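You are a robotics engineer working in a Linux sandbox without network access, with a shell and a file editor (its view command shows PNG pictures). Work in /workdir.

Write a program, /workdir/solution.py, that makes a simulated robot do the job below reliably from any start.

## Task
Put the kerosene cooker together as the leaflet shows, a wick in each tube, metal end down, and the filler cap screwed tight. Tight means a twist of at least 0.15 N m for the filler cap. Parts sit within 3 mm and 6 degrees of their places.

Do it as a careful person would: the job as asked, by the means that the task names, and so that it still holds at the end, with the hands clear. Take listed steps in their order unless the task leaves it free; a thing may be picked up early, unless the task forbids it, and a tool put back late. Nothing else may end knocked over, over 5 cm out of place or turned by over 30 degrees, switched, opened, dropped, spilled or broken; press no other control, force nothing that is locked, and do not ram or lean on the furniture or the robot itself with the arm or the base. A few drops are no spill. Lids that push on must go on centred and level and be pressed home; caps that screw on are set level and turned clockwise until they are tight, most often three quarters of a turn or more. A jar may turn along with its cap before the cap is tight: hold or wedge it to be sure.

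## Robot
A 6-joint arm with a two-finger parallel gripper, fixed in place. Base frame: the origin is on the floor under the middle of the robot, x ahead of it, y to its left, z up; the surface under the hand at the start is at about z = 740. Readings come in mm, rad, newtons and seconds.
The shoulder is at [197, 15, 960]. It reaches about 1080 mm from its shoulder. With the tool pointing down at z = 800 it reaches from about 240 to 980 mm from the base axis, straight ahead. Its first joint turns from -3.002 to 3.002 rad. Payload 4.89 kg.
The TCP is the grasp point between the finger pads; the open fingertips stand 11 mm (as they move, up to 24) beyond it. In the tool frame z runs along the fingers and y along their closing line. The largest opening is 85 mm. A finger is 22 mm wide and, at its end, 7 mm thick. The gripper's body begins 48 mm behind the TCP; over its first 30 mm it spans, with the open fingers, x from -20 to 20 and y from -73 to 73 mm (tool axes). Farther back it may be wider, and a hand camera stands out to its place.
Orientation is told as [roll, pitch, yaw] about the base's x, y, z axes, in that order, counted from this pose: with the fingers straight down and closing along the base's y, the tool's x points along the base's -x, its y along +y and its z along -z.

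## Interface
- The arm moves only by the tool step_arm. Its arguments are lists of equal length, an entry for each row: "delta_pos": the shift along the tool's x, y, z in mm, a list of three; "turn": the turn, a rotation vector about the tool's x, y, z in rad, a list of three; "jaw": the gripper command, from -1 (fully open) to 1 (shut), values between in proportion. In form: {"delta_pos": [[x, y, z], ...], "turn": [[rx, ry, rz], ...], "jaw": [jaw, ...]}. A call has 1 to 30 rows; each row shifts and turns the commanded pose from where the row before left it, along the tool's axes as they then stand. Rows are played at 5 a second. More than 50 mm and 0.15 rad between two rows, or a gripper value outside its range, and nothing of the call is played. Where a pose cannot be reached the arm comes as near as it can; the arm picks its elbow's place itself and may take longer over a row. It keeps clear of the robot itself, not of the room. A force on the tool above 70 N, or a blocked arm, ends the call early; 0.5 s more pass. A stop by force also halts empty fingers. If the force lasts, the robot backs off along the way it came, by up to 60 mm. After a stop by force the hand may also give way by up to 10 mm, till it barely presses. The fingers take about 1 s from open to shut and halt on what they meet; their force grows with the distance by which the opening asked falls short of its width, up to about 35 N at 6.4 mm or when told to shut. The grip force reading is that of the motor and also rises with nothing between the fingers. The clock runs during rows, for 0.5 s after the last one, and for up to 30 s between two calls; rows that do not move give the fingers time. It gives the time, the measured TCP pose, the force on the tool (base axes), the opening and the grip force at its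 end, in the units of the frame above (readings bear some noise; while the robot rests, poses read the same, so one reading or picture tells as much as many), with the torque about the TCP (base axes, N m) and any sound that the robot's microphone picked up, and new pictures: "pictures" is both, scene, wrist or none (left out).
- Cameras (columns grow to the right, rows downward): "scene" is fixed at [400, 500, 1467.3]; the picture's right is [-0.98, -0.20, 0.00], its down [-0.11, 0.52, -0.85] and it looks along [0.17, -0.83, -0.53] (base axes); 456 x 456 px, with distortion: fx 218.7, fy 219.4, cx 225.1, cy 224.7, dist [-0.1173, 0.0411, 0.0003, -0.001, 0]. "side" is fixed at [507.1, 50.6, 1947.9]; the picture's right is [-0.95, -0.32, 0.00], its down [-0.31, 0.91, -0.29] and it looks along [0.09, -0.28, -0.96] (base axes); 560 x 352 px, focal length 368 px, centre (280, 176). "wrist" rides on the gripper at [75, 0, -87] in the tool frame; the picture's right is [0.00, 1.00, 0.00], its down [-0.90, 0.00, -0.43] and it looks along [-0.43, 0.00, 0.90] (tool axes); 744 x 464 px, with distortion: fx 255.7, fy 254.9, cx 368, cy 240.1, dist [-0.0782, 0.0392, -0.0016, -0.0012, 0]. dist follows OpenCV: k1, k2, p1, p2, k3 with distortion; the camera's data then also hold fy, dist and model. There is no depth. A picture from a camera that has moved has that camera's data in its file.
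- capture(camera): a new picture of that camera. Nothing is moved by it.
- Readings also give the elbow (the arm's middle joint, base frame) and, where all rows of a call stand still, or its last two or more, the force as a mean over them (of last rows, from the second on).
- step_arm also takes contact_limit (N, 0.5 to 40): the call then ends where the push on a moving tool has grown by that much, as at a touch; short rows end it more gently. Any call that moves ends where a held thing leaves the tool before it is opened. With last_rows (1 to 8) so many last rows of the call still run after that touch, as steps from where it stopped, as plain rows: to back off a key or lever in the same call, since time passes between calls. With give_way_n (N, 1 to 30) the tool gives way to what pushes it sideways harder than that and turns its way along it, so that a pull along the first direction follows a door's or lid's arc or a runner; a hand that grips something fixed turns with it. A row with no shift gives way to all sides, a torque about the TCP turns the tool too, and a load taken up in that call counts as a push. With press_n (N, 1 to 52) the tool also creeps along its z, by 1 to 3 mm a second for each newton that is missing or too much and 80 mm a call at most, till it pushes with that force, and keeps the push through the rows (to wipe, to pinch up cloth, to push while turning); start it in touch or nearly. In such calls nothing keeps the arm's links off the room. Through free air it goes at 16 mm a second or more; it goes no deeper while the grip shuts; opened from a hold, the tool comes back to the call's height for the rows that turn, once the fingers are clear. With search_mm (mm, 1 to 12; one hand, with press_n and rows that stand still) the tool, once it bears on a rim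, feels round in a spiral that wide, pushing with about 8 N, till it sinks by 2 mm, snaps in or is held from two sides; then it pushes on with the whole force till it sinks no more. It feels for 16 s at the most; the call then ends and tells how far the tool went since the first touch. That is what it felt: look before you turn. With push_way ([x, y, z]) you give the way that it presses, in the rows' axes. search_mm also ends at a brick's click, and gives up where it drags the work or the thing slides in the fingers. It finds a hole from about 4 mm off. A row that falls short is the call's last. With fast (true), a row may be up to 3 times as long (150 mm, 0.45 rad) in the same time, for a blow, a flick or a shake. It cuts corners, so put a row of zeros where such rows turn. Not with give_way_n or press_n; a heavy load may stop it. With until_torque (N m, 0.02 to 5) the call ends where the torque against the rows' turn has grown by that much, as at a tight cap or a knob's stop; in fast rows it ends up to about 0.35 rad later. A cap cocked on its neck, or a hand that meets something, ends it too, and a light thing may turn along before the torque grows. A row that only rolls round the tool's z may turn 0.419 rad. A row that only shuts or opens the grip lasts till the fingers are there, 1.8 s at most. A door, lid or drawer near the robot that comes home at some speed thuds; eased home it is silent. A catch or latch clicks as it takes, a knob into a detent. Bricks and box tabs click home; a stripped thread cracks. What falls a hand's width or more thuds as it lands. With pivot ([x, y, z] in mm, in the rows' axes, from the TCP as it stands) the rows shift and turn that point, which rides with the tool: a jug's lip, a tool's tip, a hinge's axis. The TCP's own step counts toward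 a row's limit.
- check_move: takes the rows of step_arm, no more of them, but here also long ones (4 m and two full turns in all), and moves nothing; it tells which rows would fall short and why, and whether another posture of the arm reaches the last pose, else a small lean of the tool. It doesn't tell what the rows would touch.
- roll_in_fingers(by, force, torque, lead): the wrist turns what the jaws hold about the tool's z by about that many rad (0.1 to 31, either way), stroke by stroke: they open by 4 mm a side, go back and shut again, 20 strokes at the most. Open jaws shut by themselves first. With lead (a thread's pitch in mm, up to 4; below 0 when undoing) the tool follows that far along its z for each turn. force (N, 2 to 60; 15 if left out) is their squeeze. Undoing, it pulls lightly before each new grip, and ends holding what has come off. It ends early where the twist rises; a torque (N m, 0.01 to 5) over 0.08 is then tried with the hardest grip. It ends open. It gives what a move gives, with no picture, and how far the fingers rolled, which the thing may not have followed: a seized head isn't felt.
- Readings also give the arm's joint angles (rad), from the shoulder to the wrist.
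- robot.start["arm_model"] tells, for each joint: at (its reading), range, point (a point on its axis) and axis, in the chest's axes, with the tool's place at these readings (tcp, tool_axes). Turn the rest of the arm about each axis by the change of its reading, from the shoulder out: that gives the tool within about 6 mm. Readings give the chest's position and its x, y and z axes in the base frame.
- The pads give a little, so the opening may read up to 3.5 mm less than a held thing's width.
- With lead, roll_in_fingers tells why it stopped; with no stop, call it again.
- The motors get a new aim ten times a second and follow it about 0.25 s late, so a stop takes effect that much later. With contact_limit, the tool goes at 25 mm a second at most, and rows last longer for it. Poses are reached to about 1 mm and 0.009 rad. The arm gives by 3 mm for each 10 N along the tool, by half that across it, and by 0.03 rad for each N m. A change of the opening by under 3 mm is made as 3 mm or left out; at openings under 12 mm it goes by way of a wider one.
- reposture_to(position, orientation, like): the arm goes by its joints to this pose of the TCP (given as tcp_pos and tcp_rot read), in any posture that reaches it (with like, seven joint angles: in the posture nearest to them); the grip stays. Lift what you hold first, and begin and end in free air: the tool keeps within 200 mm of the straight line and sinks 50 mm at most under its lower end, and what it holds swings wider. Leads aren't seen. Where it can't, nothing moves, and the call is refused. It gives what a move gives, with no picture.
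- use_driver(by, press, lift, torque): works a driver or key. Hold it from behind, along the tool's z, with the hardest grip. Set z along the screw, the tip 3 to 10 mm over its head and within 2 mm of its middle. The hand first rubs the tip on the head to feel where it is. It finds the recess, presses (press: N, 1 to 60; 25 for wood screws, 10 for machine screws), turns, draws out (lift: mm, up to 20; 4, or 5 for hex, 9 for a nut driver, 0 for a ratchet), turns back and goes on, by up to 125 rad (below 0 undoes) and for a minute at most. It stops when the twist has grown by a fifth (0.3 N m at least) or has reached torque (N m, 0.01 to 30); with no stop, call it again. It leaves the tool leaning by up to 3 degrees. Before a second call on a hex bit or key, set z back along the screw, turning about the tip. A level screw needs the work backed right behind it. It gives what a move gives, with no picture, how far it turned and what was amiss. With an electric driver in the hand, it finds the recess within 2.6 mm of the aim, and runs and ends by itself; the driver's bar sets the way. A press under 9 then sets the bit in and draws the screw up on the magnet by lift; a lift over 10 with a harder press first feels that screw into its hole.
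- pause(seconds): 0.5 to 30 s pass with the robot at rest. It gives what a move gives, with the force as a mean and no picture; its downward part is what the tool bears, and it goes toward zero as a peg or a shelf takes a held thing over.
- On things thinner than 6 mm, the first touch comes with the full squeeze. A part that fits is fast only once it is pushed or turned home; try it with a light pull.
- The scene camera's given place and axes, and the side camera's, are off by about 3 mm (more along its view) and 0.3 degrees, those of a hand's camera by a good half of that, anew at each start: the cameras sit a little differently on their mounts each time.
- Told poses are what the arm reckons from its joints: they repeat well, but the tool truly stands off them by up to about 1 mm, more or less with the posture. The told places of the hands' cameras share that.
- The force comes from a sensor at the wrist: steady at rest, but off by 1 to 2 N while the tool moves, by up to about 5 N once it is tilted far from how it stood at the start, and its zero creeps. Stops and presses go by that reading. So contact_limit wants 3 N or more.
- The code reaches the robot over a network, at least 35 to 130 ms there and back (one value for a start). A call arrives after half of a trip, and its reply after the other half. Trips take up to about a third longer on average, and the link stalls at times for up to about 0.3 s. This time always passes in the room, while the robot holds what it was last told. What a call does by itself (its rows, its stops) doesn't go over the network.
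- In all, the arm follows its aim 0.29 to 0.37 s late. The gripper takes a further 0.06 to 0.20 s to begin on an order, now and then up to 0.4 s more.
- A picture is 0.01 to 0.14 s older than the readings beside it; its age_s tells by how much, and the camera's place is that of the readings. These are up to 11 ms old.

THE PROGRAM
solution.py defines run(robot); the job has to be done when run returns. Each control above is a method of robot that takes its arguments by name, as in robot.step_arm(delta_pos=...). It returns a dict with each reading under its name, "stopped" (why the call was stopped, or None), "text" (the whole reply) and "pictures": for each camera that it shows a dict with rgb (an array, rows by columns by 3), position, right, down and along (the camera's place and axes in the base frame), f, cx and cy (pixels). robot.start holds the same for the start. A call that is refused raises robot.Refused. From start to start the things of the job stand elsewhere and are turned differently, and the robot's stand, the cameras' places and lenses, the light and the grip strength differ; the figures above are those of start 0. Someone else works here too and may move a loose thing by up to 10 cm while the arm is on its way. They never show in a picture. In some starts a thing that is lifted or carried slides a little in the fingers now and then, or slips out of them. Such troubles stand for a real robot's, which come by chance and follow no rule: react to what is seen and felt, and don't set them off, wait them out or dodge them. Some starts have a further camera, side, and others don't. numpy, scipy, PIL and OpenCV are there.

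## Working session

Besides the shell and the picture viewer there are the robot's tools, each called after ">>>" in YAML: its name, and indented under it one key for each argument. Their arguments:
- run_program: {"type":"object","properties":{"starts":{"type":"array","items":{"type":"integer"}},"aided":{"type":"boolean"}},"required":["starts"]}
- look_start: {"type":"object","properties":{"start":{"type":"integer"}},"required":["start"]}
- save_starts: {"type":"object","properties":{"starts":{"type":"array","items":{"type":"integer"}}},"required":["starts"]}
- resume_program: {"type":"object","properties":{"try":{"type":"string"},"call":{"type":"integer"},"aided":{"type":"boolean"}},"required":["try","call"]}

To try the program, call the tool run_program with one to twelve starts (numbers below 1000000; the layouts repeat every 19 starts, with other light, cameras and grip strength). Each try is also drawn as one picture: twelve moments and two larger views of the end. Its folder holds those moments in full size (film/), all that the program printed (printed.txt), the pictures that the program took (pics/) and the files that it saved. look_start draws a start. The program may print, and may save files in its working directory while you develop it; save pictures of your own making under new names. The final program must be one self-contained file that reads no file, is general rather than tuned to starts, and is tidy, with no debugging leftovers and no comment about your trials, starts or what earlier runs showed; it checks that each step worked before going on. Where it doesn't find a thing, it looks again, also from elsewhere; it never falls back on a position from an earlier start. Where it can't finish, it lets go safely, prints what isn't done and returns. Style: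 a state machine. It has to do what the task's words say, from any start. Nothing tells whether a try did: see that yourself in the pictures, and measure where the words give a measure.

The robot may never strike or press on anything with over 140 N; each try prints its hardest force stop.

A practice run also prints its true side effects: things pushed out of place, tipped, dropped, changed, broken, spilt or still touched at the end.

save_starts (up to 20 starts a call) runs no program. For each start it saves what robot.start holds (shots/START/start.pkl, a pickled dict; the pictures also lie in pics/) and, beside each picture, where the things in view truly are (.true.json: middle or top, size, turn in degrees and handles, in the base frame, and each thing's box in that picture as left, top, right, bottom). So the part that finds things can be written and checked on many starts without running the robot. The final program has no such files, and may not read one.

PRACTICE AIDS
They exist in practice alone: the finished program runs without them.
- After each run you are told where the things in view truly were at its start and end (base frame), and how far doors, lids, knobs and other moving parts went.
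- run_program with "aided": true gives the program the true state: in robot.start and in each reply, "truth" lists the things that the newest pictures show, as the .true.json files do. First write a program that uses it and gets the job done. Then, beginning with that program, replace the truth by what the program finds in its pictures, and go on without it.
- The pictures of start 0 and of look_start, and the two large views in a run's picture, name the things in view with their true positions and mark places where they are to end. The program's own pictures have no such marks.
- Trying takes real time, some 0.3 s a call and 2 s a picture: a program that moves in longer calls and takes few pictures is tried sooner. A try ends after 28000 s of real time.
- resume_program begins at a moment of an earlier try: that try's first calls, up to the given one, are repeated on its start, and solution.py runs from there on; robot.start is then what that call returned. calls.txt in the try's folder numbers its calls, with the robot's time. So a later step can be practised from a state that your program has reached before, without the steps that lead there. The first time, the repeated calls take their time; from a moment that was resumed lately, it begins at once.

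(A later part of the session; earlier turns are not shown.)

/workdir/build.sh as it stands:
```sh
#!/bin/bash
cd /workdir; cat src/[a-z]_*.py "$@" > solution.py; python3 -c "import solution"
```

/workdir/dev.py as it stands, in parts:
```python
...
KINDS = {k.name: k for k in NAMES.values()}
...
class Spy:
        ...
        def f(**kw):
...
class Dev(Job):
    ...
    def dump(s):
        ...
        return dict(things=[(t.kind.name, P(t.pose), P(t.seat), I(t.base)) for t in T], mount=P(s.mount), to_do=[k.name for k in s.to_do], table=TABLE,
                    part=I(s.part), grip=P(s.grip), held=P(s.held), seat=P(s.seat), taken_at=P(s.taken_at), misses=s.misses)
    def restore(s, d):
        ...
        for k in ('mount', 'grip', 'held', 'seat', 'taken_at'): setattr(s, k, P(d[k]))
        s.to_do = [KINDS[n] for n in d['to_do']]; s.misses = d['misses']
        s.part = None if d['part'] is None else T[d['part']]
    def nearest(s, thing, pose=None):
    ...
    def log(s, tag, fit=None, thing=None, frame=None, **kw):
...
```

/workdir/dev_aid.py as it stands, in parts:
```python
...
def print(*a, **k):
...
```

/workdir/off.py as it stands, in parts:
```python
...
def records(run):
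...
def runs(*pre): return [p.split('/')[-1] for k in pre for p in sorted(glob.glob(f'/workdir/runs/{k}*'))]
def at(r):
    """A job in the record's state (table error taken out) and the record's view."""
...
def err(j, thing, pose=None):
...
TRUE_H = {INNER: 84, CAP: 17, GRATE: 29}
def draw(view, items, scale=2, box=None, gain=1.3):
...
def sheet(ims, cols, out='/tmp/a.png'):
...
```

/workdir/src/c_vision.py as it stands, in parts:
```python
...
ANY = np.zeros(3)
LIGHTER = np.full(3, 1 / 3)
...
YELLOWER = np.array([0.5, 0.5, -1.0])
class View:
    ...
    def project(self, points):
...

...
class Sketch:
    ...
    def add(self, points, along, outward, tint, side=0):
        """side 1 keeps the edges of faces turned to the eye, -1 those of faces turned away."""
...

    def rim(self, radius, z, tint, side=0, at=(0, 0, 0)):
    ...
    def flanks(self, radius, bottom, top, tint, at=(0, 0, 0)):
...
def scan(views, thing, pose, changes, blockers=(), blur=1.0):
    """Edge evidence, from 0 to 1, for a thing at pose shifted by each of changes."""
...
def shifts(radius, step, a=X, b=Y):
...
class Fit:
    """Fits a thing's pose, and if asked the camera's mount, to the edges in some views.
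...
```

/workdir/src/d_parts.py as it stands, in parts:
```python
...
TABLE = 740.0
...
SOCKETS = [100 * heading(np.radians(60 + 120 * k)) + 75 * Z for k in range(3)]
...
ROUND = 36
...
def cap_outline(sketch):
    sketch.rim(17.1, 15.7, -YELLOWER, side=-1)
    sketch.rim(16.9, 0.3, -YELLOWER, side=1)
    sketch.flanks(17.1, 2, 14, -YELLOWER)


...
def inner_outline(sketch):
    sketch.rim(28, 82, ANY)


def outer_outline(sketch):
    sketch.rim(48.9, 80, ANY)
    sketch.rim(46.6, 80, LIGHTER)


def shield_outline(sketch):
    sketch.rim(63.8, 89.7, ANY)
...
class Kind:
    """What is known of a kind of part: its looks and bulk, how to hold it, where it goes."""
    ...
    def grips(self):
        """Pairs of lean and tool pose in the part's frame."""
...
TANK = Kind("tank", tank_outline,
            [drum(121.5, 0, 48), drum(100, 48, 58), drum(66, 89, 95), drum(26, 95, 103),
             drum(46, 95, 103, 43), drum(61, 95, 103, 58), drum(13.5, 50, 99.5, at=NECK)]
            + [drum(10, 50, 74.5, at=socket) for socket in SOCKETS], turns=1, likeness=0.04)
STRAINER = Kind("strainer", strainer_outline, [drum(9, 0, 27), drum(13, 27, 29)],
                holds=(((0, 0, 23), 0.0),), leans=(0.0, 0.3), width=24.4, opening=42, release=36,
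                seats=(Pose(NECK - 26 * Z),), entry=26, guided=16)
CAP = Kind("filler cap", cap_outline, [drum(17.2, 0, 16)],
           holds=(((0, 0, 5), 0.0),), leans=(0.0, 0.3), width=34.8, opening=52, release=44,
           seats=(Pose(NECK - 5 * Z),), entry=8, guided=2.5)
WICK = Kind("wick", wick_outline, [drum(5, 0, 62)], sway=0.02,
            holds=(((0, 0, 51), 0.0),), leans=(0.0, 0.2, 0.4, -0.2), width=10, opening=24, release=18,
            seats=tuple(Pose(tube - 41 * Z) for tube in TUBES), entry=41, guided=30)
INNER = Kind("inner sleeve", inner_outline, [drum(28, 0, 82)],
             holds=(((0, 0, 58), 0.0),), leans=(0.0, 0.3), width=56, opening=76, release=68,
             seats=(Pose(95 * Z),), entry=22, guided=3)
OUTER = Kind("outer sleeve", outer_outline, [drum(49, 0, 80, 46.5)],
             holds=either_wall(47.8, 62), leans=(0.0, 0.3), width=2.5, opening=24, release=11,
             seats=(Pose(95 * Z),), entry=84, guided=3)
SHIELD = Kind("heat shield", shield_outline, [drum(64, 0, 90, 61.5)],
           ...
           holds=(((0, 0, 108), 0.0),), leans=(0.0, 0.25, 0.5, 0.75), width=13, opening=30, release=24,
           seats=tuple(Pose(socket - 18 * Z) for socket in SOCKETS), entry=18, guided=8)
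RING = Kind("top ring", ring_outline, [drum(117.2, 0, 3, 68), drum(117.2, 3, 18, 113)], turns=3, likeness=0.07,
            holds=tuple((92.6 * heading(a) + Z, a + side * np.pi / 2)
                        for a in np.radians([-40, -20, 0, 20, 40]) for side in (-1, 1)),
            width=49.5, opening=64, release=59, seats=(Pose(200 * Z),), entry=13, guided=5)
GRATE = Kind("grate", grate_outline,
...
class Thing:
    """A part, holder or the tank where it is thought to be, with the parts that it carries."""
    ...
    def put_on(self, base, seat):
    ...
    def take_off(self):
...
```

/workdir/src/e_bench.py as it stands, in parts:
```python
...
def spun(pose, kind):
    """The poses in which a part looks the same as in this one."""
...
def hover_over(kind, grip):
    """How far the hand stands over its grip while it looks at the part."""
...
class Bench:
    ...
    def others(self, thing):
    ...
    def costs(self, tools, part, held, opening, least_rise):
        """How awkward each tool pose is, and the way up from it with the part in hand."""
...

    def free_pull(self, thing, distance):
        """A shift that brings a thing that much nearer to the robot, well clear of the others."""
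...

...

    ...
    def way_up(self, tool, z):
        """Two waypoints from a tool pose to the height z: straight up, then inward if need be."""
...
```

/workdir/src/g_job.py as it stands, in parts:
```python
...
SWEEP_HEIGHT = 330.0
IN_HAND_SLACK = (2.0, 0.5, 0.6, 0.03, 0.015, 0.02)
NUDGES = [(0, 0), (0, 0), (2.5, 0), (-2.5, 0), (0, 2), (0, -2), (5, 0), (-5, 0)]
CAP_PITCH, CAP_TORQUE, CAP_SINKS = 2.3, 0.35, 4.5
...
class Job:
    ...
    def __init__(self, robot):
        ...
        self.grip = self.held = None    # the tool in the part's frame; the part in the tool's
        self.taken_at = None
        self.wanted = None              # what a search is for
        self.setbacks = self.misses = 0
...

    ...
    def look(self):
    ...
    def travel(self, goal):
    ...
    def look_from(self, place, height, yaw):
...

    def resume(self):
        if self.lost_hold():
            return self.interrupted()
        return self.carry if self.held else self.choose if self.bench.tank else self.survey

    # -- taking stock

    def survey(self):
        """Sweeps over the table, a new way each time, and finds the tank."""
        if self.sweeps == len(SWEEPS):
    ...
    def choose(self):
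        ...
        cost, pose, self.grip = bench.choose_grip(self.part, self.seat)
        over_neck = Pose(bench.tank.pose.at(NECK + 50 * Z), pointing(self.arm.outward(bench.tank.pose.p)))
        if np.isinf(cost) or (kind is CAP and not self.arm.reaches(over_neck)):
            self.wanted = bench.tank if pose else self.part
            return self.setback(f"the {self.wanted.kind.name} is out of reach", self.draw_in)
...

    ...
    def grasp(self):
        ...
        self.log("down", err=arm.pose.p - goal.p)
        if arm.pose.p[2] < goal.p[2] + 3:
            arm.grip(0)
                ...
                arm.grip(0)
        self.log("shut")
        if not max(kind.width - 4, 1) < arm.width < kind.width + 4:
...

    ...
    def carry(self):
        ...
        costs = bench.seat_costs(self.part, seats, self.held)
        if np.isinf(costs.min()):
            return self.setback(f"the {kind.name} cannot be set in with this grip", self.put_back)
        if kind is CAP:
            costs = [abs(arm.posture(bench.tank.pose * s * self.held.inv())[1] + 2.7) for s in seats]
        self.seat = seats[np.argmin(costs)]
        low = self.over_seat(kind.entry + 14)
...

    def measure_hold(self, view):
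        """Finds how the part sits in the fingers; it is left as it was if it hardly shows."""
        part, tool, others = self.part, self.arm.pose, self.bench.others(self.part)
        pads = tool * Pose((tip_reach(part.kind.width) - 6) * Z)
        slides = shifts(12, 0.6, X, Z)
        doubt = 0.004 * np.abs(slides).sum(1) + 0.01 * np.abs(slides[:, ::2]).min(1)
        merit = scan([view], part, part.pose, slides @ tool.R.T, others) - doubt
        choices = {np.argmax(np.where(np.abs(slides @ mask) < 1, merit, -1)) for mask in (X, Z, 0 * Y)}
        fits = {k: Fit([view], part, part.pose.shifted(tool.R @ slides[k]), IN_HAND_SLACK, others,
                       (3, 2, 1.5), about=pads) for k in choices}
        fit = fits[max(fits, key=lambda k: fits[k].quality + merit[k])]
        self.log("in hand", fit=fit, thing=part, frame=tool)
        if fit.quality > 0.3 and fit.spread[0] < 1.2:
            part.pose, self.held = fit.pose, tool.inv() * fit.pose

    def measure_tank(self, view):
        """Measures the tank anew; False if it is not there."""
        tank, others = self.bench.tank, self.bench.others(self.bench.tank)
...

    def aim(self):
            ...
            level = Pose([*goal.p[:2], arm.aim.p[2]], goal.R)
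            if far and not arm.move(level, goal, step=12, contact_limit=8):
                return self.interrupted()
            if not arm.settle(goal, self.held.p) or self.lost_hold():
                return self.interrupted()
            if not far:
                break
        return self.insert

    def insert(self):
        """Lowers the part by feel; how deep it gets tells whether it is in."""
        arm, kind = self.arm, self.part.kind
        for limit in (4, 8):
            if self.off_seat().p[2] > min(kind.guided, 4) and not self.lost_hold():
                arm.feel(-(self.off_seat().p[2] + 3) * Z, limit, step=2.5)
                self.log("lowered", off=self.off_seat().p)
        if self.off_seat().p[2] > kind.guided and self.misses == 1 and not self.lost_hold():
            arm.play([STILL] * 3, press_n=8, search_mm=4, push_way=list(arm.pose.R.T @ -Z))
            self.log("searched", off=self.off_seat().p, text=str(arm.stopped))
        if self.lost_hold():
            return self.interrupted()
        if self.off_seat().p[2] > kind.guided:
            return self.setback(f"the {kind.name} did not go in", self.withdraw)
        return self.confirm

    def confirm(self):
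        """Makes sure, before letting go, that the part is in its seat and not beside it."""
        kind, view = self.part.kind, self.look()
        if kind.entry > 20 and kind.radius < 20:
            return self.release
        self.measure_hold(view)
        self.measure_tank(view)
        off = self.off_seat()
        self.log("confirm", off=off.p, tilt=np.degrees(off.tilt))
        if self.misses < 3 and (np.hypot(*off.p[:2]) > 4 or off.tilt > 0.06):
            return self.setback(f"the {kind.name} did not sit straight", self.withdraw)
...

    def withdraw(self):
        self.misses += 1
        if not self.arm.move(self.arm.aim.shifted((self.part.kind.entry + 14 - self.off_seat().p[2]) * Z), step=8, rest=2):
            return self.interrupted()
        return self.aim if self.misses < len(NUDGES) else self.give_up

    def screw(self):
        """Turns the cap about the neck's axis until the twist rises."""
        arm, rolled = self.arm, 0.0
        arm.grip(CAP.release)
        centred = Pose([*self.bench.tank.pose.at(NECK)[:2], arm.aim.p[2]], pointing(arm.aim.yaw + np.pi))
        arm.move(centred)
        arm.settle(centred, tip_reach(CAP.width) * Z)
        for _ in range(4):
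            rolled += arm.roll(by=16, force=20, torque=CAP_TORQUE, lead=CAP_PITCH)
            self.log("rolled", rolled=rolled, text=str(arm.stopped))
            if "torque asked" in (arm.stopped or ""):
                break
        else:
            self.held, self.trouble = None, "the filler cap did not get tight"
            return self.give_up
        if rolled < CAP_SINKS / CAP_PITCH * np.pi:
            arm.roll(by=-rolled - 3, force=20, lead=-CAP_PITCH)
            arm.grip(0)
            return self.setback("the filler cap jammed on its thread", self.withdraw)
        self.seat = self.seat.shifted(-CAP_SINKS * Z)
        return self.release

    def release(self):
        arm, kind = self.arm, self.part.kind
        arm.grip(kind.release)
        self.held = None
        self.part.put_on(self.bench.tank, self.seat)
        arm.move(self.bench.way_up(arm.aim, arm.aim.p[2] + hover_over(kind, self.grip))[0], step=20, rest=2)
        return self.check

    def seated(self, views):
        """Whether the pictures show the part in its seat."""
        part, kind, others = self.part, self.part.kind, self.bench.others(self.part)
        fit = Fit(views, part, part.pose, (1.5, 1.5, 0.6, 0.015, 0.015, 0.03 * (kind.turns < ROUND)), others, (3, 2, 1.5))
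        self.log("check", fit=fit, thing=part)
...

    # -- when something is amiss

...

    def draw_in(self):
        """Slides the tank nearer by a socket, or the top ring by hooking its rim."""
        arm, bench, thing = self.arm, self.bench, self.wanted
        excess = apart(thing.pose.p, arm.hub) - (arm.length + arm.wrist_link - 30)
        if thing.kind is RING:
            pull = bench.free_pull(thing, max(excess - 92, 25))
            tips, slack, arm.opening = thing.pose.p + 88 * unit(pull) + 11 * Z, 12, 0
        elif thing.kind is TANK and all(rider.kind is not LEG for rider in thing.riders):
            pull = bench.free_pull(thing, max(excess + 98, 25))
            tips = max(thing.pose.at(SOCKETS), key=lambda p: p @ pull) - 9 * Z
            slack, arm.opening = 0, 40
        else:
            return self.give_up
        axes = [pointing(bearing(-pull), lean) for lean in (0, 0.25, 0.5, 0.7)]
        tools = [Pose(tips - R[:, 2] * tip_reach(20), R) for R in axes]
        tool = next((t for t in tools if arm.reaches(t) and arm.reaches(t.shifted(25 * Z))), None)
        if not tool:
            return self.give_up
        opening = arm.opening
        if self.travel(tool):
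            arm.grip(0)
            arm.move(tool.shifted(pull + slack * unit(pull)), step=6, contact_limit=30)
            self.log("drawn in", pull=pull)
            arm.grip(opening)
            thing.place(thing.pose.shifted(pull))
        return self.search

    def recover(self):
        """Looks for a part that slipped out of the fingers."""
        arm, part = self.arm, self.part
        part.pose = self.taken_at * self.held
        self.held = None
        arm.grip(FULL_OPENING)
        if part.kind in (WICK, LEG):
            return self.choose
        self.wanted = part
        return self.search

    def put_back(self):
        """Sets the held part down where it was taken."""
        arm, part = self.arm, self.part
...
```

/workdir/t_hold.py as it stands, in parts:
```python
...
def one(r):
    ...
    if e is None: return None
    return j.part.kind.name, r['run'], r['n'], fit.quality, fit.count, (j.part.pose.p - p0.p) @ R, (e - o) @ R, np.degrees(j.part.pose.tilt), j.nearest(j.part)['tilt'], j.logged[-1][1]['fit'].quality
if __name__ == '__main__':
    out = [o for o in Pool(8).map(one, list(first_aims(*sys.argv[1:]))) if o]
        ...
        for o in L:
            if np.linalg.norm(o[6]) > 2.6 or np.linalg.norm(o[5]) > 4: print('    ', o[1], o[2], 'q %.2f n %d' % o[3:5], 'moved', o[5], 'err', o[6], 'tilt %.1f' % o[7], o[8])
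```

View /tmp/a.png

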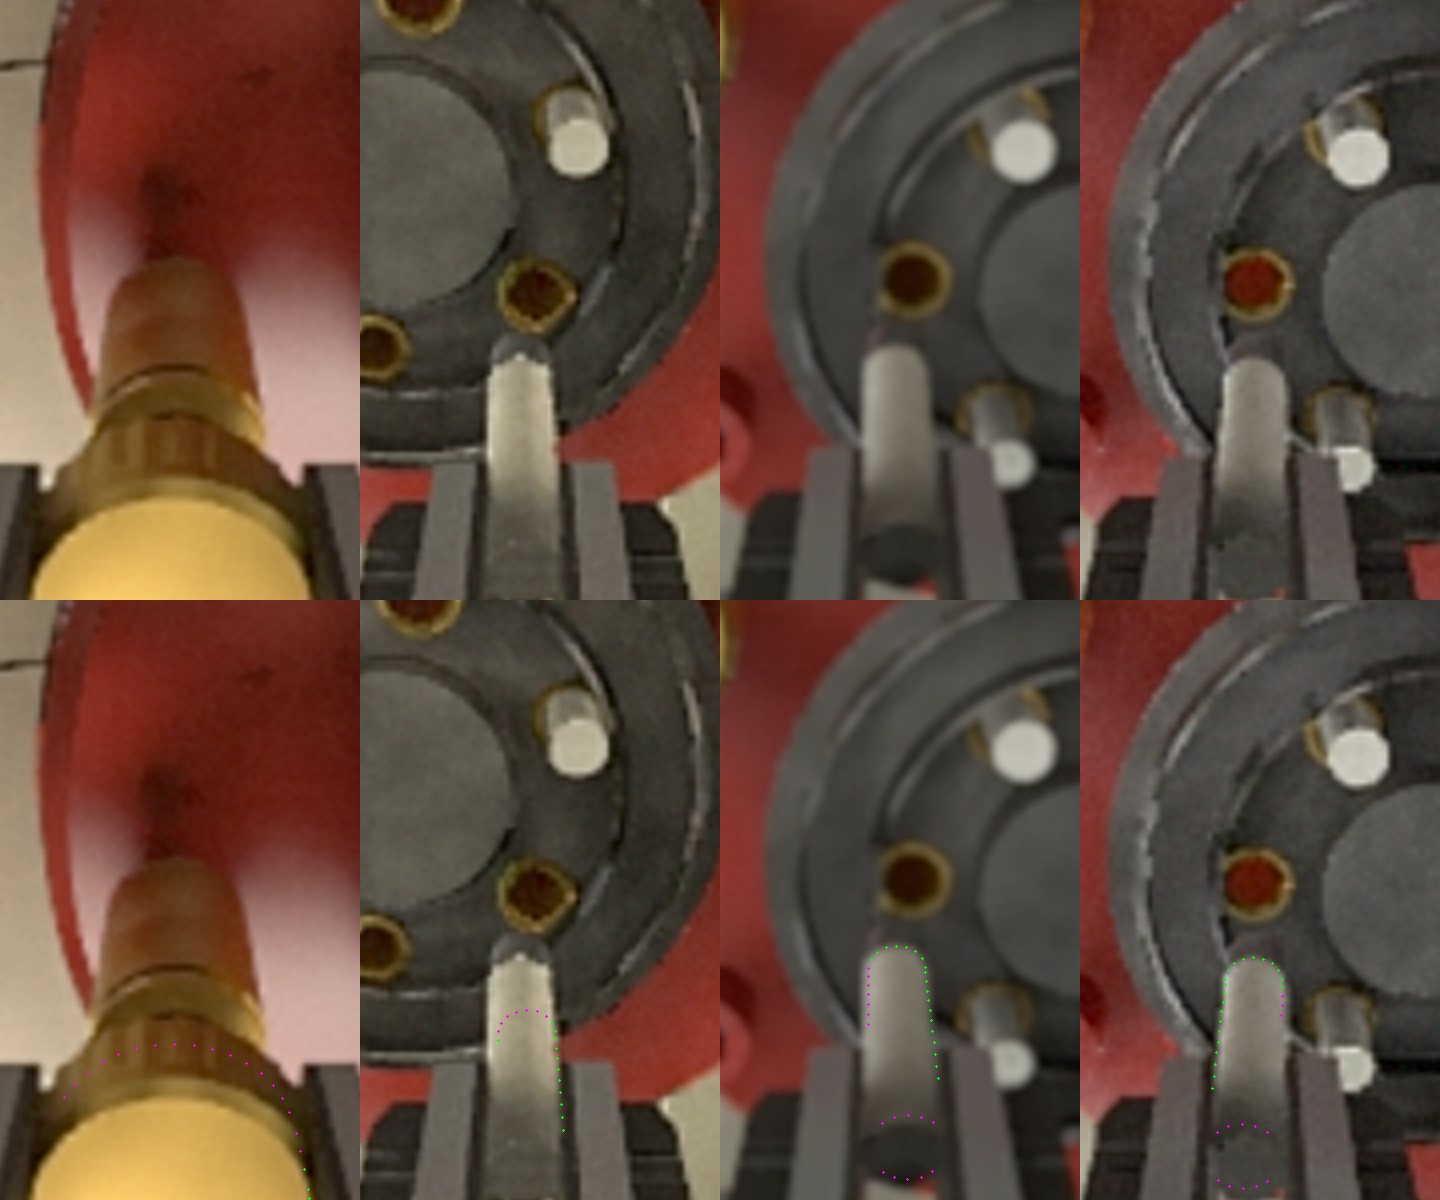

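```bash
cd /workdir; cat > t_rim2.py <<'EOF'
from off import *
def cases(kind, bys, pre='013'):
    for run in runs(pre):
        R = records(run); seen = set()
        for r in R:
            s = r['state']
            if r['by'] in bys and s['part'] is not None and s['things'][s['part']][0] == kind.name and r['by'] not in seen:
                seen.add(r['by']); j, v = at(r); t = j.nearest(j.part); o = err(j, j.bench.tank)
                if t is None or t['tilt'] > 1: continue
                if o is None or np.linalg.norm(o) > 4: o = np.zeros(3)
                o[2] = 0
                yield r, j, v, upright(np.array([*t['centre'][:2], t['centre'][2] - TRUE_H.get(kind, kind.height) / 2 if r['by'] != 'locate' else 740]) - o)
def profile(kind, bys, zs, rs, refit=True):
    C = list(cases(kind, bys))
    if refit:
        C = [(r, j, v, Fit([v], j.part, p, (2, 2, 0, 0, 0, 0), j.bench.others(j.part), (3, 2, 1.5)).pose) for r, j, v, p in C]
    print(kind.name, bys, len(C))
    for side in (1, -1):
        for name, tint in (('L', LIGHTER), ('Y', YELLOWER), ('A', ANY)):
            best = []
            for z in zs:
                row = []
                for rad in rs:
                    k = Kind('x', lambda sk: sk.rim(rad, z, tint, side=side), [drum(1, 0, 1)])
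                    row.append([scan([v], Thing(k), p, np.zeros((1, 3)), j.bench.others(j.part), blur=0.7)[0] for r, j, v, p in C])
                row = np.array(row); m = row.mean(1); k = np.abs(m).argmax()
                best.append('z%.1f r%.1f %.2f(%.2f)' % (z, rs[k], m[k], np.abs(row[k]).min()))
            print('  side', side, name, ' | '.join(best))
if __name__ == '__main__':
    for b in ('locate', 'aim', 'check'): profile(CAP, (b,), (17,), np.arange(13, 20, .25), b != 'check')
    for b in ('locate', 'aim', 'check'): profile(INNER, (b,), (80, 82, 84), np.arange(22, 31, .25), False)
EOF
python3 t_rim2.py; cat > v_tmp.py <<'EOF'
from t_rim2 import *
ims=[]
for kind,b in ((CAP,'locate'),(CAP,'aim'),(CAP,'check'),(INNER,'locate'),(INNER,'aim'),(INNER,'check')):
    for r,j,v,p in list(cases(kind,(b,)))[1:3]:
        c=v.project(p.at(kind.height*.6*Z)); h=50 if kind is CAP else 100
        ims.append(draw(v,[(j.part,p,j.bench.others(j.part))],130/h,(c[0]-h,c[1]-h,c[0]+h,c[1]+h)))
sheet(ims,6)
EOF
python3 v_tmp.py
```

```text
filler cap ('locate',) 4
  side 1 L z17.0 r16.0 0.42(0.23)
  side 1 Y z17.0 r18.0 -0.45(0.29)
  side 1 A z17.0 r16.0 0.48(0.33)
  side -1 L z17.0 r16.5 0.60(0.50)
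  side -1 Y z17.0 r16.8 -0.54(0.52)
  side -1 A z17.0 r16.5 0.64(0.58)
filler cap ('aim',) 4
  side 1 L z17.0 r16.2 -0.78(0.73)
  side 1 Y z17.0 r16.2 -0.66(0.63)
  side 1 A z17.0 r16.2 0.79(0.75)
  side -1 L z17.0 r15.8 -0.56(0.21)
  side -1 Y z17.0 r16.2 -0.78(0.73)
  side -1 A z17.0 r16.2 0.82(0.73)
filler cap ('check',) 2
  side 1 L z17.0 r15.5 0.54(0.51)
  side 1 Y z17.0 r18.0 -0.50(0.43)
  side 1 A z17.0 r17.8 0.66(0.60)
  side -1 L z17.0 r17.0 0.51(0.30)
  side -1 Y z17.0 r16.8 -0.49(0.47)
  side -1 A z17.0 r17.0 0.70(0.66)
inner sleeve ('locate',) 6
  side 1 L z80.0 r28.8 0.64(0.57) | z82.0 r29.0 0.56(0.36) | z84.0 r29.8 0.47(0.26)
  side 1 Y z80.0 r28.2 0.27(0.19) | z82.0 r28.8 0.26(0.16) | z84.0 r29.0 0.24(0.11)
  side 1 A z80.0 r28.8 0.65(0.58) | z82.0 r29.0 0.58(0.39) | z84.0 r29.8 0.50(0.29)
  side -1 L z80.0 r28.0 0.80(0.75) | z82.0 r27.0 0.74(0.63) | z84.0 r26.0 0.57(0.34)
  side -1 Y z80.0 r27.8 0.41(0.31) | z82.0 r27.0 0.37(0.24) | z84.0 r25.8 0.31(0.16)
  side -1 A z80.0 r28.0 0.80(0.75) | z82.0 r27.0 0.75(0.65) | z84.0 r25.8 0.61(0.46)
inner sleeve ('aim',) 6
  side 1 L z80.0 r29.2 0.25(0.24) | z82.0 r30.2 0.28(0.18) | z84.0 r30.8 0.17(0.06)
  side 1 Y z80.0 r28.8 0.18(0.15) | z82.0 r29.5 0.16(0.03) | z84.0 r30.5 0.14(0.02)
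  side 1 A z80.0 r29.2 0.51(0.29) | z82.0 r30.2 0.49(0.23) | z84.0 r30.8 0.44(0.15)
  side -1 L z80.0 r28.8 0.29(0.05) | z82.0 r28.8 -0.11(0.04) | z84.0 r27.2 -0.21(0.09)
  side -1 Y z80.0 r28.2 0.15(0.00) | z82.0 r26.5 0.10(0.02) | z84.0 r25.0 0.10(0.03)
  side -1 A z80.0 r28.2 0.46(0.07) | z82.0 r26.8 0.43(0.32) | z84.0 r25.5 0.38(0.28)
inner sleeve ('check',) 5
  side 1 L z80.0 r28.8 0.28(0.22) | z82.0 r29.8 0.25(0.20) | z84.0 r30.2 0.21(0.01)
  side 1 Y z80.0 r28.8 0.08(0.03) | z82.0 r29.8 0.08(0.02) | z84.0 r30.5 0.07(0.02)
  side 1 A z80.0 r29.0 0.52(0.45) | z82.0 r29.5 0.47(0.40) | z84.0 r30.0 0.44(0.34)
  side -1 L z80.0 r29.0 0.29(0.19) | z82.0 r26.8 0.33(0.17) | z84.0 r25.8 0.34(0.23)
  side -1 Y z80.0 r28.5 0.41(0.30) | z82.0 r27.2 0.42(0.27) | z84.0 r26.0 0.39(0.19)
  side -1 A z80.0 r28.2 0.62(0.51) | z82.0 r27.2 0.61(0.54) | z84.0 r26.2 0.54(0.34)
```

View /tmp/a.png

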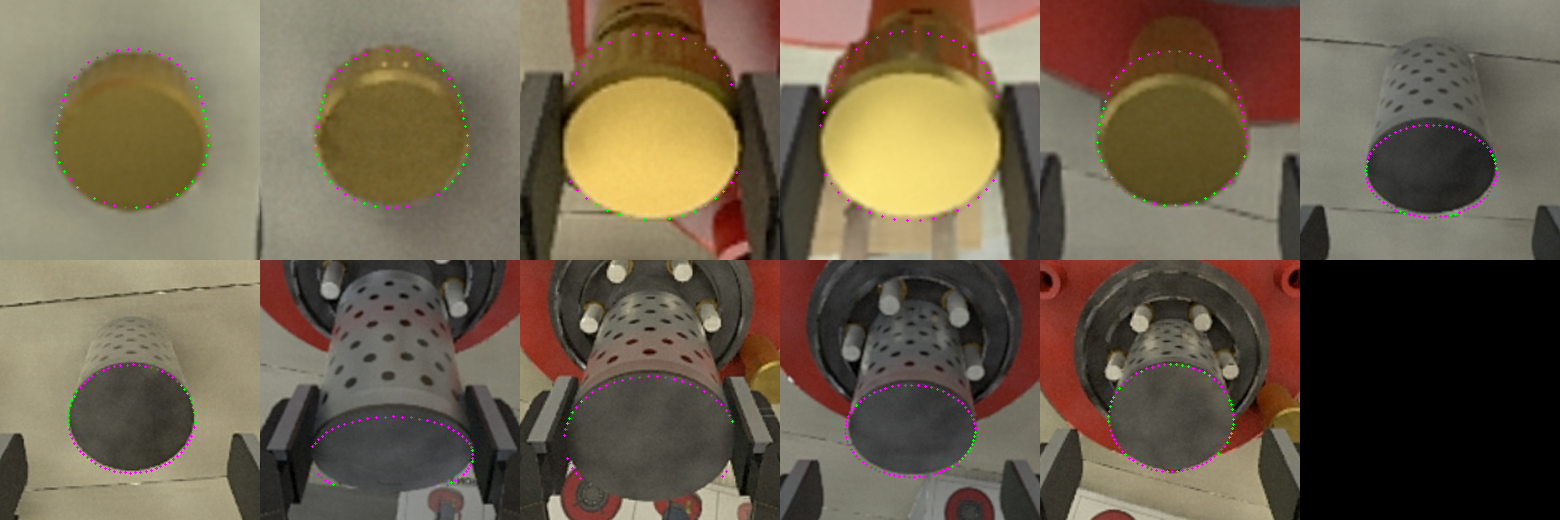

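```bash
cd /workdir; cat > ed.py <<'EOF'
def sub(f,a,b,n=1):
    f='/workdir/'+f; s=open(f).read(); assert s.count(a)>=1,(f,a)
    if n==1: assert s.count(a)==1,(f,a,s.count(a))
    open(f,'w').write(s.replace(a,b))
def between(f,a,b,new):
    f='/workdir/'+f; s=open(f).read(); i=s.index(a); k=s.index(b,i+1) if b else len(s)
    open(f,'w').write(s[:i]+new+s[k:])
EOF
python3 - <<'EOF'
from ed import *
sub('src/d_parts.py',"    sketch.rim(17.1, 15.7, -YELLOWER, side=-1)\n","    sketch.rim(16.4, 17, -YELLOWER, side=-1)\n    sketch.rim(16.1, 17, ANY, side=1)\n")
sub('src/d_parts.py',"    sketch.rim(28, 82, ANY)\n","    sketch.rim(28, 80.2, ANY, side=-1)\n    sketch.rim(28, 78.7, ANY, side=1)\n")
sub('src/d_parts.py',"[drum(28, 0, 82)]","[drum(28, 0, 80.2)]")
sub('src/d_parts.py',"[drum(17.2, 0, 16)]","[drum(17.2, 0, 16.5)]")
between('src/g_job.py',"    def measure_hold","    def measure_tank",'''    def measure_hold(self, view):
        """Finds how the part sits in the fingers; it is left as it was if it hardly shows."""
        part, tool, others = self.part, self.arm.pose, self.bench.others(self.part)
        pads = tool * Pose((tip_reach(part.kind.width) - 6) * Z)
        fits = []
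        for slides in (SLIDES_ACROSS, SLIDES_ALONG):
            merit = scan([view], part, part.pose, slides @ tool.R.T, others) - 0.004 * np.abs(slides).sum(1)
            start = part.pose.shifted(tool.R @ slides[merit.argmax()])
            fits.append(Fit([view], part, start, IN_HAND_SLACK, others, (3, 2, 1.5), about=pads))
        # The two look much alike, the more so the smaller the part is.
        across, along = fits
        fit = along if along.quality > across.quality + 0.04 + 4 / max(along.count, 1) else across
        self.log("in hand", fit=fit, thing=part, frame=tool, qs=[f.quality for f in fits])
        if fit.quality > 0.3 and fit.spread[0] < 1.2:
            part.pose, self.held = fit.pose, tool.inv() * fit.pose

''')
sub('src/g_job.py',"NUDGES = [","""SLIDES_ACROSS = np.array([(x, y, 0) for x in np.arange(-12, 12.1, 0.5) for y in np.arange(-2, 2.1, 0.8)])
SLIDES_ALONG = np.array([(x, y, z) for x in (-1, 0, 1) for y in np.arange(-2, 2.1, 0.8)
                         for z in np.arange(-13, 13.1, 0.5) if abs(z) > 2])
NUDGES = [""")
sub('t_hold.py',"j.logged[-1][1]['fit'].quality\n","j.logged[-1][1]['fit'].quality, np.round(j.logged[-2][1]['qs'],2).tolist()\n")
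sub('t_hold.py',"o[7], o[8])","o[7], o[8], o[10])")
sub('t_hold.py',"Pool(8)","Pool(2)")
EOF
./build.sh dev.py; python3 t_hold.py 013
```

```text
strainer 8 q min/med 0.52 0.59 err med [ 0.4 -0.3 -0.6] sd [0.5 0.2 0.5] tankq 0.65
     013_start1 39 q 0.71 n 39 moved [-0.3 -0.4 -9.5] err [-0.4 -0.7 -0.8] tilt 0.4 1 [0.34, 0.71]
filler cap 5 q min/med 0.62 0.69 err med [-0.5  0.8 -0.6] sd [0.7 0.4 0.1] tankq 0.52
     013_start12 61 q 0.62 n 50 moved [-0.8 -1.7 -5.2] err [-0.1  1.  -0.6] tilt 0.7 2 [0.27, 0.62]
wick 36 q min/med 0.59 0.74 err med [-0.1 -0.  -0.5] sd [0.6 0.4 0.4] tankq 0.69
inner sleeve 8 q min/med 0.72 0.79 err med [ 0.6 -0.1 -1.7] sd [0.9 0.7 0.6] tankq 0.70
     013_start5 260 q 0.79 n 34 moved [-1.2  1.1 -0.4] err [ 2.  -1.  -1.6] tilt 0.3 2 [0.79, 0.84]
outer sleeve 10 q min/med 0.32 0.67 err med [-0.6 -0.4 -0.1] sd [0.8 1.3 3.4] tankq 0.76
     013_start13 266 q 0.55 n 144 moved [ 1.5  0.9 10.6] err [-0.8 -2.4 -3.2] tilt 1.5 2 [0.43, 0.55]
     013_start3 245 q 0.81 n 132 moved [-1.6  3.9  1.5] err [ 1.1 -1.   0.7] tilt 1.4 1 [0.81, 0.83]
     013_start3 273 q 0.32 n 139 moved [2.  0.2 0.4] err [-2.1  2.8 10.4] tilt 0.7 5 [0.32, 0.34]
heat shield 5 q min/med 0.86 0.88 err med [-0.3 -0.7  0. ] sd [0.4 0.5 0.2] tankq 0.52
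     013_start16 327 q 0.90 n 192 moved [0.8 2.4 7.6] err [-0.6 -0.5  0.4] tilt 1.0 1 [0.31, 0.9]
leg 16 q min/med 0.46 0.61 err med [-0.6 -0.3 -0.1] sd [1.1 0.9 1.1] tankq 0.56
     013_start13 384 q 0.66 n 66 moved [ 1.4  0.1 -3.1] err [-3.5 -0.6  3.9] tilt 0.0 0 [0.5, 0.66]
top ring 13 q min/med 0.54 0.56 err med [ 1.  -0.9  1.8] sd [0.6 0.8 0.8] tankq 0.42
     013_start7 540 q 0.56 n 113 moved [-0.4  0.2  1. ] err [ 1.2 -1.6  2.1] tilt 0.9 2 [0.56, 0.47]
     013_start7 592 q 0.57 n 112 moved [-0.4  0.1  0.4] err [ 1.  -1.6  2. ] tilt 0.6 2 [0.57, 0.45]
grate 1 q min/med 0.51 0.51 err med [-1.   0.4 -0.4] sd [0. 0. 0.] tankq 0.46
```

```bash
cd /workdir; python3 - <<'EOF'
from ed import *
G='src/g_job.py'; P='src/d_parts.py'; B='src/e_bench.py'
sub(G,"if abs(z) > 2])","if abs(z) > 3.9])")
sub(G,"IN_HAND_SLACK = (2.0, 0.5, 0.6, 0.03,","IN_HAND_SLACK = (2.0, 0.5, 0.6, 0.04,")
sub(P,"    sketch.rim(46.6, 80, LIGHTER)\n","    sketch.rim(46.6, 80, LIGHTER)\n    sketch.rim(46.6, 0.3, ANY, side=-1)\n    sketch.flanks(49, 4, 70, ANY)\n")
sub(P,"entry=22, guided=3)","entry=22, guided=4)")
sub(P,"entry=84, guided=3)","entry=84, guided=4.5)",0)
sub(P,"entry=41, guided=30)","entry=41, guided=24)")
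sub(P,"entry=18, guided=8)","entry=18, guided=6)")
sub(P,"entry=26, guided=16)","entry=26, guided=15)")
sub(P,"entry=8, guided=2.5)","entry=8, guided=4)")
sub(P,"opening=64, release=59, seats=(Pose(200 * Z),), entry=13, guided=5)","opening=60, release=59, seats=(Pose(200 * Z),), entry=15, guided=5)")
sub(B,"    def free_pull(",'''    def over_neck(self):
        """The upright tool that turns the cap, with its last joint wound back; None if out of reach."""
        place = self.tank.pose * CAP.seats[0].shifted(1.5 * Z)
        tools = [pose * next(CAP.grips())[1] for pose in spun(place, CAP)]
        tool = min(tools, key=lambda t: abs(self.arm.posture(t)[1] + 2.7))
        return tool if self.arm.reaches(tool.shifted(25 * Z)) else None

    def free_pull(''')
between(G,"        over_neck = Pose(","            self.wanted = bench.tank if pose",'''        if np.isinf(cost) or (kind is CAP and not bench.over_neck()):
''')
between(G,"        if arm.pose.p[2] < goal.p[2] + 3:","        self.log(\"shut\")",'''        if kind is RING:
            # Only its thin floor is there for the inner finger, so the tips go on the table.
            arm.feel(-9 * Z, 3, step=1)
            self.log("table")
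            arm.move(arm.aim.shifted(Z))
            arm.grip(kind.width - 8)
        if arm.pose.p[2] < goal.p[2] + 5 and arm.width > kind.width - 4:
            arm.grip(0)
''')
between(G,"        if kind is CAP:\n            costs","        self.seat = seats[np.argmin","")
sub(G,"        if np.isinf(costs.min()):\n","        if np.isinf(costs.min()) or (kind is CAP and not bench.over_neck()):\n")
between(G,"            if far and not arm.move(level","    def withdraw",'''            if far and not arm.move(level, goal, step=12, contact_limit=8):
                break
            if not arm.settle(goal, self.held.p) or not far:
                break
        return self.interrupted() if self.lost_hold() else self.insert

    def insert(self):
        """Lowers the part by feel, harder if it sticks, and after a miss with a search."""
        arm, kind = self.arm, self.part.kind
        for limit in (4, 8):
            if self.off_seat().p[2] > min(kind.guided, 5) and not self.lost_hold():
                arm.feel(-(self.off_seat().p[2] + 8) * Z, limit, step=2.5)
                self.log("lowered", off=self.off_seat().p)
        if self.off_seat().p[2] > kind.guided + 2 and self.misses == 1 and not self.lost_hold():
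            arm.play([STILL] * 3, press_n=8, search_mm=5, push_way=list(arm.pose.R.T @ -Z))
            self.log("searched", off=self.off_seat().p, text=str(arm.stopped))
        return self.interrupted() if self.lost_hold() else self.confirm

    def confirm(self):
        """Makes sure, before letting go, that the part is down in its seat and not beside it."""
        kind = self.part.kind
        if kind is not WICK and kind is not STRAINER:
            view = self.look()
            self.measure_hold(view)
            self.measure_tank(view)
        off = self.off_seat()
        self.log("confirm", off=off.p, tilt=np.degrees(off.tilt))
        if off.p[2] > kind.guided:
            return self.setback(f"the {kind.name} did not go in", self.withdraw)
        if self.misses < 3 and (np.hypot(*off.p[:2]) > 4 + off.p[2] / 5 or off.tilt > 0.06):
            return self.setback(f"the {kind.name} did not sit straight", self.withdraw)
        return self.release

''')
between(G,"    def withdraw","    # -- when something is amiss",'''    def withdraw(self):
        self.misses += 1
        rise = max(self.part.kind.entry + 14 - self.off_seat().p[2], 8)
        if not self.arm.move(self.arm.aim.shifted(rise * Z), step=8, rest=2):
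            return self.interrupted()
        return self.aim if self.misses < len(NUDGES) else self.give_up

    def release(self):
        arm, kind = self.arm, self.part.kind
        arm.grip(kind.release)
        self.held = None
        self.part.put_on(self.bench.tank, self.seat)
        self.back_off()
        return self.check

    def back_off(self):
        height = self.arm.aim.p[2] + hover_over(self.part.kind, self.grip)
        self.arm.move(self.bench.way_up(self.arm.aim, height)[0], step=20, rest=2)

    def fit_near(self, views, pose):
        kind = self.part.kind
        slack = (1.5, 1.5, 0.6, 0.015, 0.015, 0.03 * (kind.turns < ROUND))
        return Fit(views, self.part, pose, slack, self.bench.others(self.part), (3, 2, 1.5))

    def seated(self, views):
        fit = self.fit_near(views, self.part.pose)
        self.log("check", fit=fit, thing=self.part)
        off = self.part.pose.inv() * fit.pose
        return fit.quality > 0.3 and np.linalg.norm(off.p) < 3 and off.tilt < 0.05

    def check(self):
        """Looks at the part that was let go, from more sides if there is doubt."""
        part, kind, views = self.part, self.part.kind, [self.look()]
        self.measure_tank(views[0])
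        if not self.seated(views):
            height = part.pose.p[2] + kind.height + 60 - TABLE
            views = [self.look_from(part.pose.p, height, self.arm.outward(part.pose.p) + roll)
                     for roll in (-1.5, 0, 1.5)]
            if not self.measure_tank(views[1]):
                self.wanted = self.bench.tank
                return self.setback("the tank was not where it was seen", self.search)
            if not self.seated(views):
                return self.setback(f"the {kind.name} is not in its place", self.retake)
        return self.tick_off

    def tick_off(self):
        if self.part.kind is CAP and not self.tight:
            return self.screw
        self.to_do.pop(0)
        self.part, self.setbacks = None, 0
        return self.choose

    def screw(self):
        """Turns the cap about the neck's axis until the twist rises."""
        arm, tool, rolled = self.arm, self.bench.over_neck(), 0.0
        arm.opening = CAP.release
        if not tool:
            self.wanted = self.bench.tank
            return self.setback("the tank is out of reach", self.draw_in)
        if not arm.move(self.bench.way_up(tool, arm.aim.p[2])[0], tool.shifted(22 * Z)):
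            return self.interrupted()
        if not self.measure_tank(self.look()):
            self.wanted = self.bench.tank
            return self.setback("the tank was not where it was seen", self.search)
        tool = self.bench.over_neck() or tool
        arm.feel(tool.p - arm.aim.p, 5)
        arm.settle(tool, tip_reach(CAP.width) * Z)
        while rolled < 30 and not (arm.stopped and rolled):
            rolled += arm.roll(by=16, force=20, torque=CAP_TORQUE, lead=CAP_PITCH) + 0.01
            self.log("rolled", rolled=rolled, text=str(arm.stopped))
        twisted = "torque asked" in (arm.stopped or "")
        self.tight = twisted and rolled > CAP_SINKS / CAP_PITCH * np.pi
        if twisted and not self.tight:
            arm.roll(by=-rolled - 3, force=20, lead=-CAP_PITCH)
        arm.grip(CAP.release)
        self.back_off()
        if not self.tight:
            return self.setback("the filler cap did not get tight", self.retake)
        self.part.take_off()
        self.part.put_on(self.bench.tank, self.seat.shifted(-CAP_SINKS * Z))
        return self.check

''')
between(G,"    def draw_in","    def recover",'''    def draw_in(self):
        """Slides the top ring nearer with one finger behind its rim, or the tank by a socket."""
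        arm, bench, thing = self.arm, self.bench, self.wanted
        excess = apart(thing.pose.p, arm.hub) - (arm.length + arm.wrist_link - 30)
        if thing.kind is RING:
            pull, slack, opening = bench.free_pull(thing, max(excess - 92, 25)), 8, FULL_OPENING
            tips = thing.pose.p + (113 - slack + opening / 2) * unit(pull) + 10 * Z
            tools = [Pose(tips + tip_reach(opening) * Z, pointing(bearing(pull) + side * np.pi / 2))
                     for side in (-1, 1)]
        elif thing.kind is TANK and all(rider.kind is not INNER for rider in thing.riders):
            pull, slack, opening = bench.free_pull(thing, max(excess + 98, 25)), 0, 40
            tips = max(thing.pose.at(SOCKETS), key=lambda p: p @ pull) - 10 * Z
            axes = [pointing(bearing(thing.pose.p - tips), lean) for lean in (0, 0.25, 0.5)]
            tools = [Pose(tips - R[:, 2] * tip_reach(20), R) for R in axes]
        else:
            return self.give_up
        tools = [tool for tool in tools if arm.reaches(tool.shifted(20 * Z))]
        if not tools:
            return self.give_up
        gaps = [bench.gaps([tool, tool.shifted(pull)], hand_points(opening), thing).min() for tool in tools]
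        tool, arm.opening = tools[np.argmax(np.minimum(gaps, 10))], opening
        if self.travel(tool):
            if thing.kind is TANK:
                arm.grip(0)
            arm.move(tool.shifted(pull + slack * unit(pull)), step=5, contact_limit=25)
            self.log("drawn in", pull=pull, gaps=gaps)
            arm.grip(opening)
            arm.move(arm.aim.shifted(-slack / 2 * unit(pull)))
            thing.place(thing.pose.shifted(pull))
        return self.search

    def retake(self):
        """Finds a part that was let go beside its seat, so that it can be taken again."""
        part, bench = self.part, self.bench
        height = part.pose.p[2] + part.kind.height + 80 - TABLE
        views = [self.look_from(part.pose.p, height, self.arm.outward(part.pose.p) + roll)
                 for roll in (1.5, 0, -1.5)]
        changes = np.vstack([shifts(16, 1.5) + z * Z for z in np.arange(0, min(part.kind.entry, 45) + 3, 2)])
        evidence = scan(views, part, part.pose, changes, bench.others(part), blur=1.5)
        fit = self.fit_near(views, part.pose.shifted(changes[evidence.argmax()]))
        self.log("retake", fit=fit, thing=part)
        part.take_off()
        if fit.quality < 0.25:
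            self.wanted = part
            return self.search
        part.pose = fit.pose
        return self.choose

''')
between(G,"    def resume(self):","    # -- taking stock",'''    def resume(self):
        """The state to go on with after a search."""
        if self.held:
            return self.interrupted() if self.lost_hold() else self.carry
        if self.part and self.part.base is self.bench.tank:
            return self.check
        return self.choose if self.bench.tank else self.survey

''')
sub(G,"        self.taken_at = None\n","        self.taken_at, self.tight = None, False\n")
sub('dev.py',"misses=s.misses)","misses=s.misses, tight=s.tight)")
sub('dev.py',"s.misses = d['misses']","s.misses = d['misses']; s.tight = d.get('tight', False)")
EOF
./build.sh dev.py; python3 t_hold.py 013 | grep -A4 -E '^(outer|leg)'; cat > t_chk.py <<'EOF'
from off import *
from multiprocessing import Pool
def one(r):
    j, v = at(r)
    if r['by'] == 'locate':
        j.look = lambda: v; j.locate(); fit = [k['fit'] for a, k in j.logged if 'fit' in k][-1]; ok = True; tq = 1
    else:
        j.measure_tank(v); tq = j.logged[-1][1]['fit'].quality; ok = j.seated([v]); fit = j.logged[-1][1]['fit']
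    o = err(j, j.bench.tank); o = o if o is not None and np.linalg.norm(o) < 5 else np.zeros(3)
    e = err(j, j.part, fit.pose)
    if e is None or np.linalg.norm(e) > 30: return None
    return j.part.kind.name, r['run'], r['n'], fit.quality, ok, (e - o) @ j.arm.pose.R, fit.pose.p - j.part.pose.p, np.degrees(fit.pose.tilt), tq
if __name__ == '__main__':
    R = [r for run in runs(*sys.argv[2:]) for r in records(run) if r['by'] == sys.argv[1]]
    out = [o for o in Pool(2).map(one, R) if o]
    for k in KINDS:
        L = [o for o in out if o[0] == k]
        if not L: continue
        E = np.array([o[5] for o in L]); q = np.array([o[3] for o in L])
        print(k, len(L), 'q min/med %.2f %.2f' % (q.min(), np.median(q)), 'err med', np.median(E, 0), 'sd', E.std(0), 'tankq %.2f' % min(o[8] for o in L))
        for o in L:
            if not o[4] or o[3] < .36: print('    ', o[1], o[2], 'q %.2f' % o[3], 'off', o[6], 'err', o[5], 'tilt %.1f' % o[7])
EOF
python3 t_chk.py locate 013; python3 t_chk.py check 013
```

```text
outer sleeve 10 q min/med 0.24 0.75 err med [-0.5 -0.1  0.1] sd [0.5 1.1 3.3] tankq 0.75
     013_start13 266 q 0.60 n 230 moved [-0.1 -2.6  8.5] err [-0.6  0.9 -1.2] tilt 0.6 2 [0.42, 0.6]
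     013_start3 273 q 0.24 n 212 moved [0. 0. 0.] err [ 0.3  2.8 10.8] tilt 0.2 5 [0.24, 0.29]
heat shield 5 q min/med 0.86 0.88 err med [-0.3 -0.7  0. ] sd [0.4 0.5 0.2] tankq 0.52
     013_start16 327 q 0.90 n 192 moved [0.8 2.4 7.6] err [-0.6 -0.5  0.4] tilt 1.0 1 [0.3, 0.9]
leg 16 q min/med 0.45 0.65 err med [-0.2 -0.2 -0.1] sd [1.2 0.8 2.1] tankq 0.55
     013_start13 384 q 0.62 n 65 moved [ 1.5 -0.  -4.1] err [-3.6 -0.6  4.9] tilt 0.1 0 [0.5, 0.62]
     013_start13 406 q 0.69 n 68 moved [-0.1 -0.1 -4. ] err [-1.9 -0.4  5.3] tilt 0.6 0 [0.59, 0.69]
     013_start16 406 q 0.67 n 64 moved [-0.8  1.4 -4.5] err [ 0.4 -0.2  4.8] tilt 0.8 0 [0.54, 0.67]
top ring 13 q min/med 0.54 0.56 err med [ 1.  -0.8  1.8] sd [0.7 0.8 0.8] tankq 0.43
strainer 8 q min/med 0.38 0.62 err med [ 0.1 -0.3 -0. ] sd [0.6 0.6 0. ] tankq 1.00
filler cap 4 q min/med 0.55 0.65 err med [-0.3 -0.  -0. ] sd [0.7 0.5 0. ] tankq 1.00
wick 36 q min/med 0.60 0.78 err med [ 0.3  0.1 -0.5] sd [0.3 0.5 0. ] tankq 1.00
inner sleeve 6 q min/med 0.99 1.00 err med [-0.6  0.  -0.5] sd [0.4 0.3 0.1] tankq 1.00
outer sleeve 8 q min/med 0.46 0.64 err med [-0.2  0.2 -0.5] sd [0.4 0.7 0. ] tankq 1.00
heat shield 5 q min/med 0.57 0.60 err med [-0.5 -0.2 -0.5] sd [0.4 0.2 0. ] tankq 1.00
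leg 15 q min/med 0.72 0.85 err med [ 0.3 -0.6 -0.5] sd [0.5 0.6 0.1] tankq 1.00
top ring 8 q min/med 0.64 0.75 err med [-0.3 -1.4 -0.5] sd [0.7 0.5 0. ] tankq 1.00
grate 1 q min/med 0.72 0.72 err med [0.4 1.1 0. ] sd [0. 0. 0.] tankq 1.00
strainer 7 q min/med 0.29 0.41 err med [ 0.2 -0.1  0.1] sd [0.6 0.4 0. ] tankq 0.52
     013_start10 47 q 0.29 off [ 0.3 -0.3  0.1] err [-0.9 -0.1  0.1] tilt 0.0
     013_start13 46 q 0.32 off [ 0.1 -0.   0. ] err [ 0.9 -0.6  0. ] tilt 0.1
filler cap 2 q min/med 0.41 0.50 err med [ 0.6  0.1 -0.5] sd [0.  0.1 0. ] tankq 0.74
wick 36 q min/med 0.77 0.94 err med [ 0.2  0.  -0.4] sd [0.4 0.4 0. ] tankq 0.60
inner sleeve 6 q min/med 0.55 0.80 err med [-0.2 -0.2 -0.3] sd [0.3 0.4 0.3] tankq 0.67
outer sleeve 5 q min/med 0.61 0.72 err med [-0.8 -0.1 -0.1] sd [0.2 0.6 0.3] tankq 0.56
heat shield 5 q min/med 0.66 0.74 err med [-0.4 -0.9  0. ] sd [0.1 0.4 0.1] tankq 0.47
leg 15 q min/med 0.48 0.66 err med [-0.2 -0.3 -0.3] sd [0.6 0.6 0.1] tankq 0.52
top ring 1 q min/med 0.59 0.59 err med [-0.2  1.3  0. ] sd [0. 0. 0.] tankq 0.49
grate 1 q min/med 0.29 0.29 err med [-1.3 -0.2  0.1] sd [0. 0. 0.] tankq 0.33
     013_start5 455 q 0.29 off [-0.4 -0.7  1.1] err [-1.3 -0.2  0.1] tilt 0.4
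```

```bash
cd /workdir; cat > v_tmp.py <<'EOF'
from off import *
ims=[]
for run,n,h,zc in (('013_start13',384,75,110),('013_start16',406,75,110),('013_start10',47,40,29),('013_start13',46,40,29),('013_start5',455,200,10)):
    r=[r for r in records(run) if r['n']==n][0]; j,v=at(r); o=j.bench.others(j.part); p=j.part.pose
    c=v.project(p.at(zc*Z)); box=(c[0]-h*.8,c[1]-h*1.3,c[0]+h*.8,c[1]+h*1.2)
    ims.append(draw(v,[(j.part,Fit([v],j.part,p,(2,2,0,.02,.02,0),o,(3,2,1.5)).pose,o)],190/h,box))
sheet(ims,5)
EOF
python3 v_tmp.py
```

```text
(no output)
```

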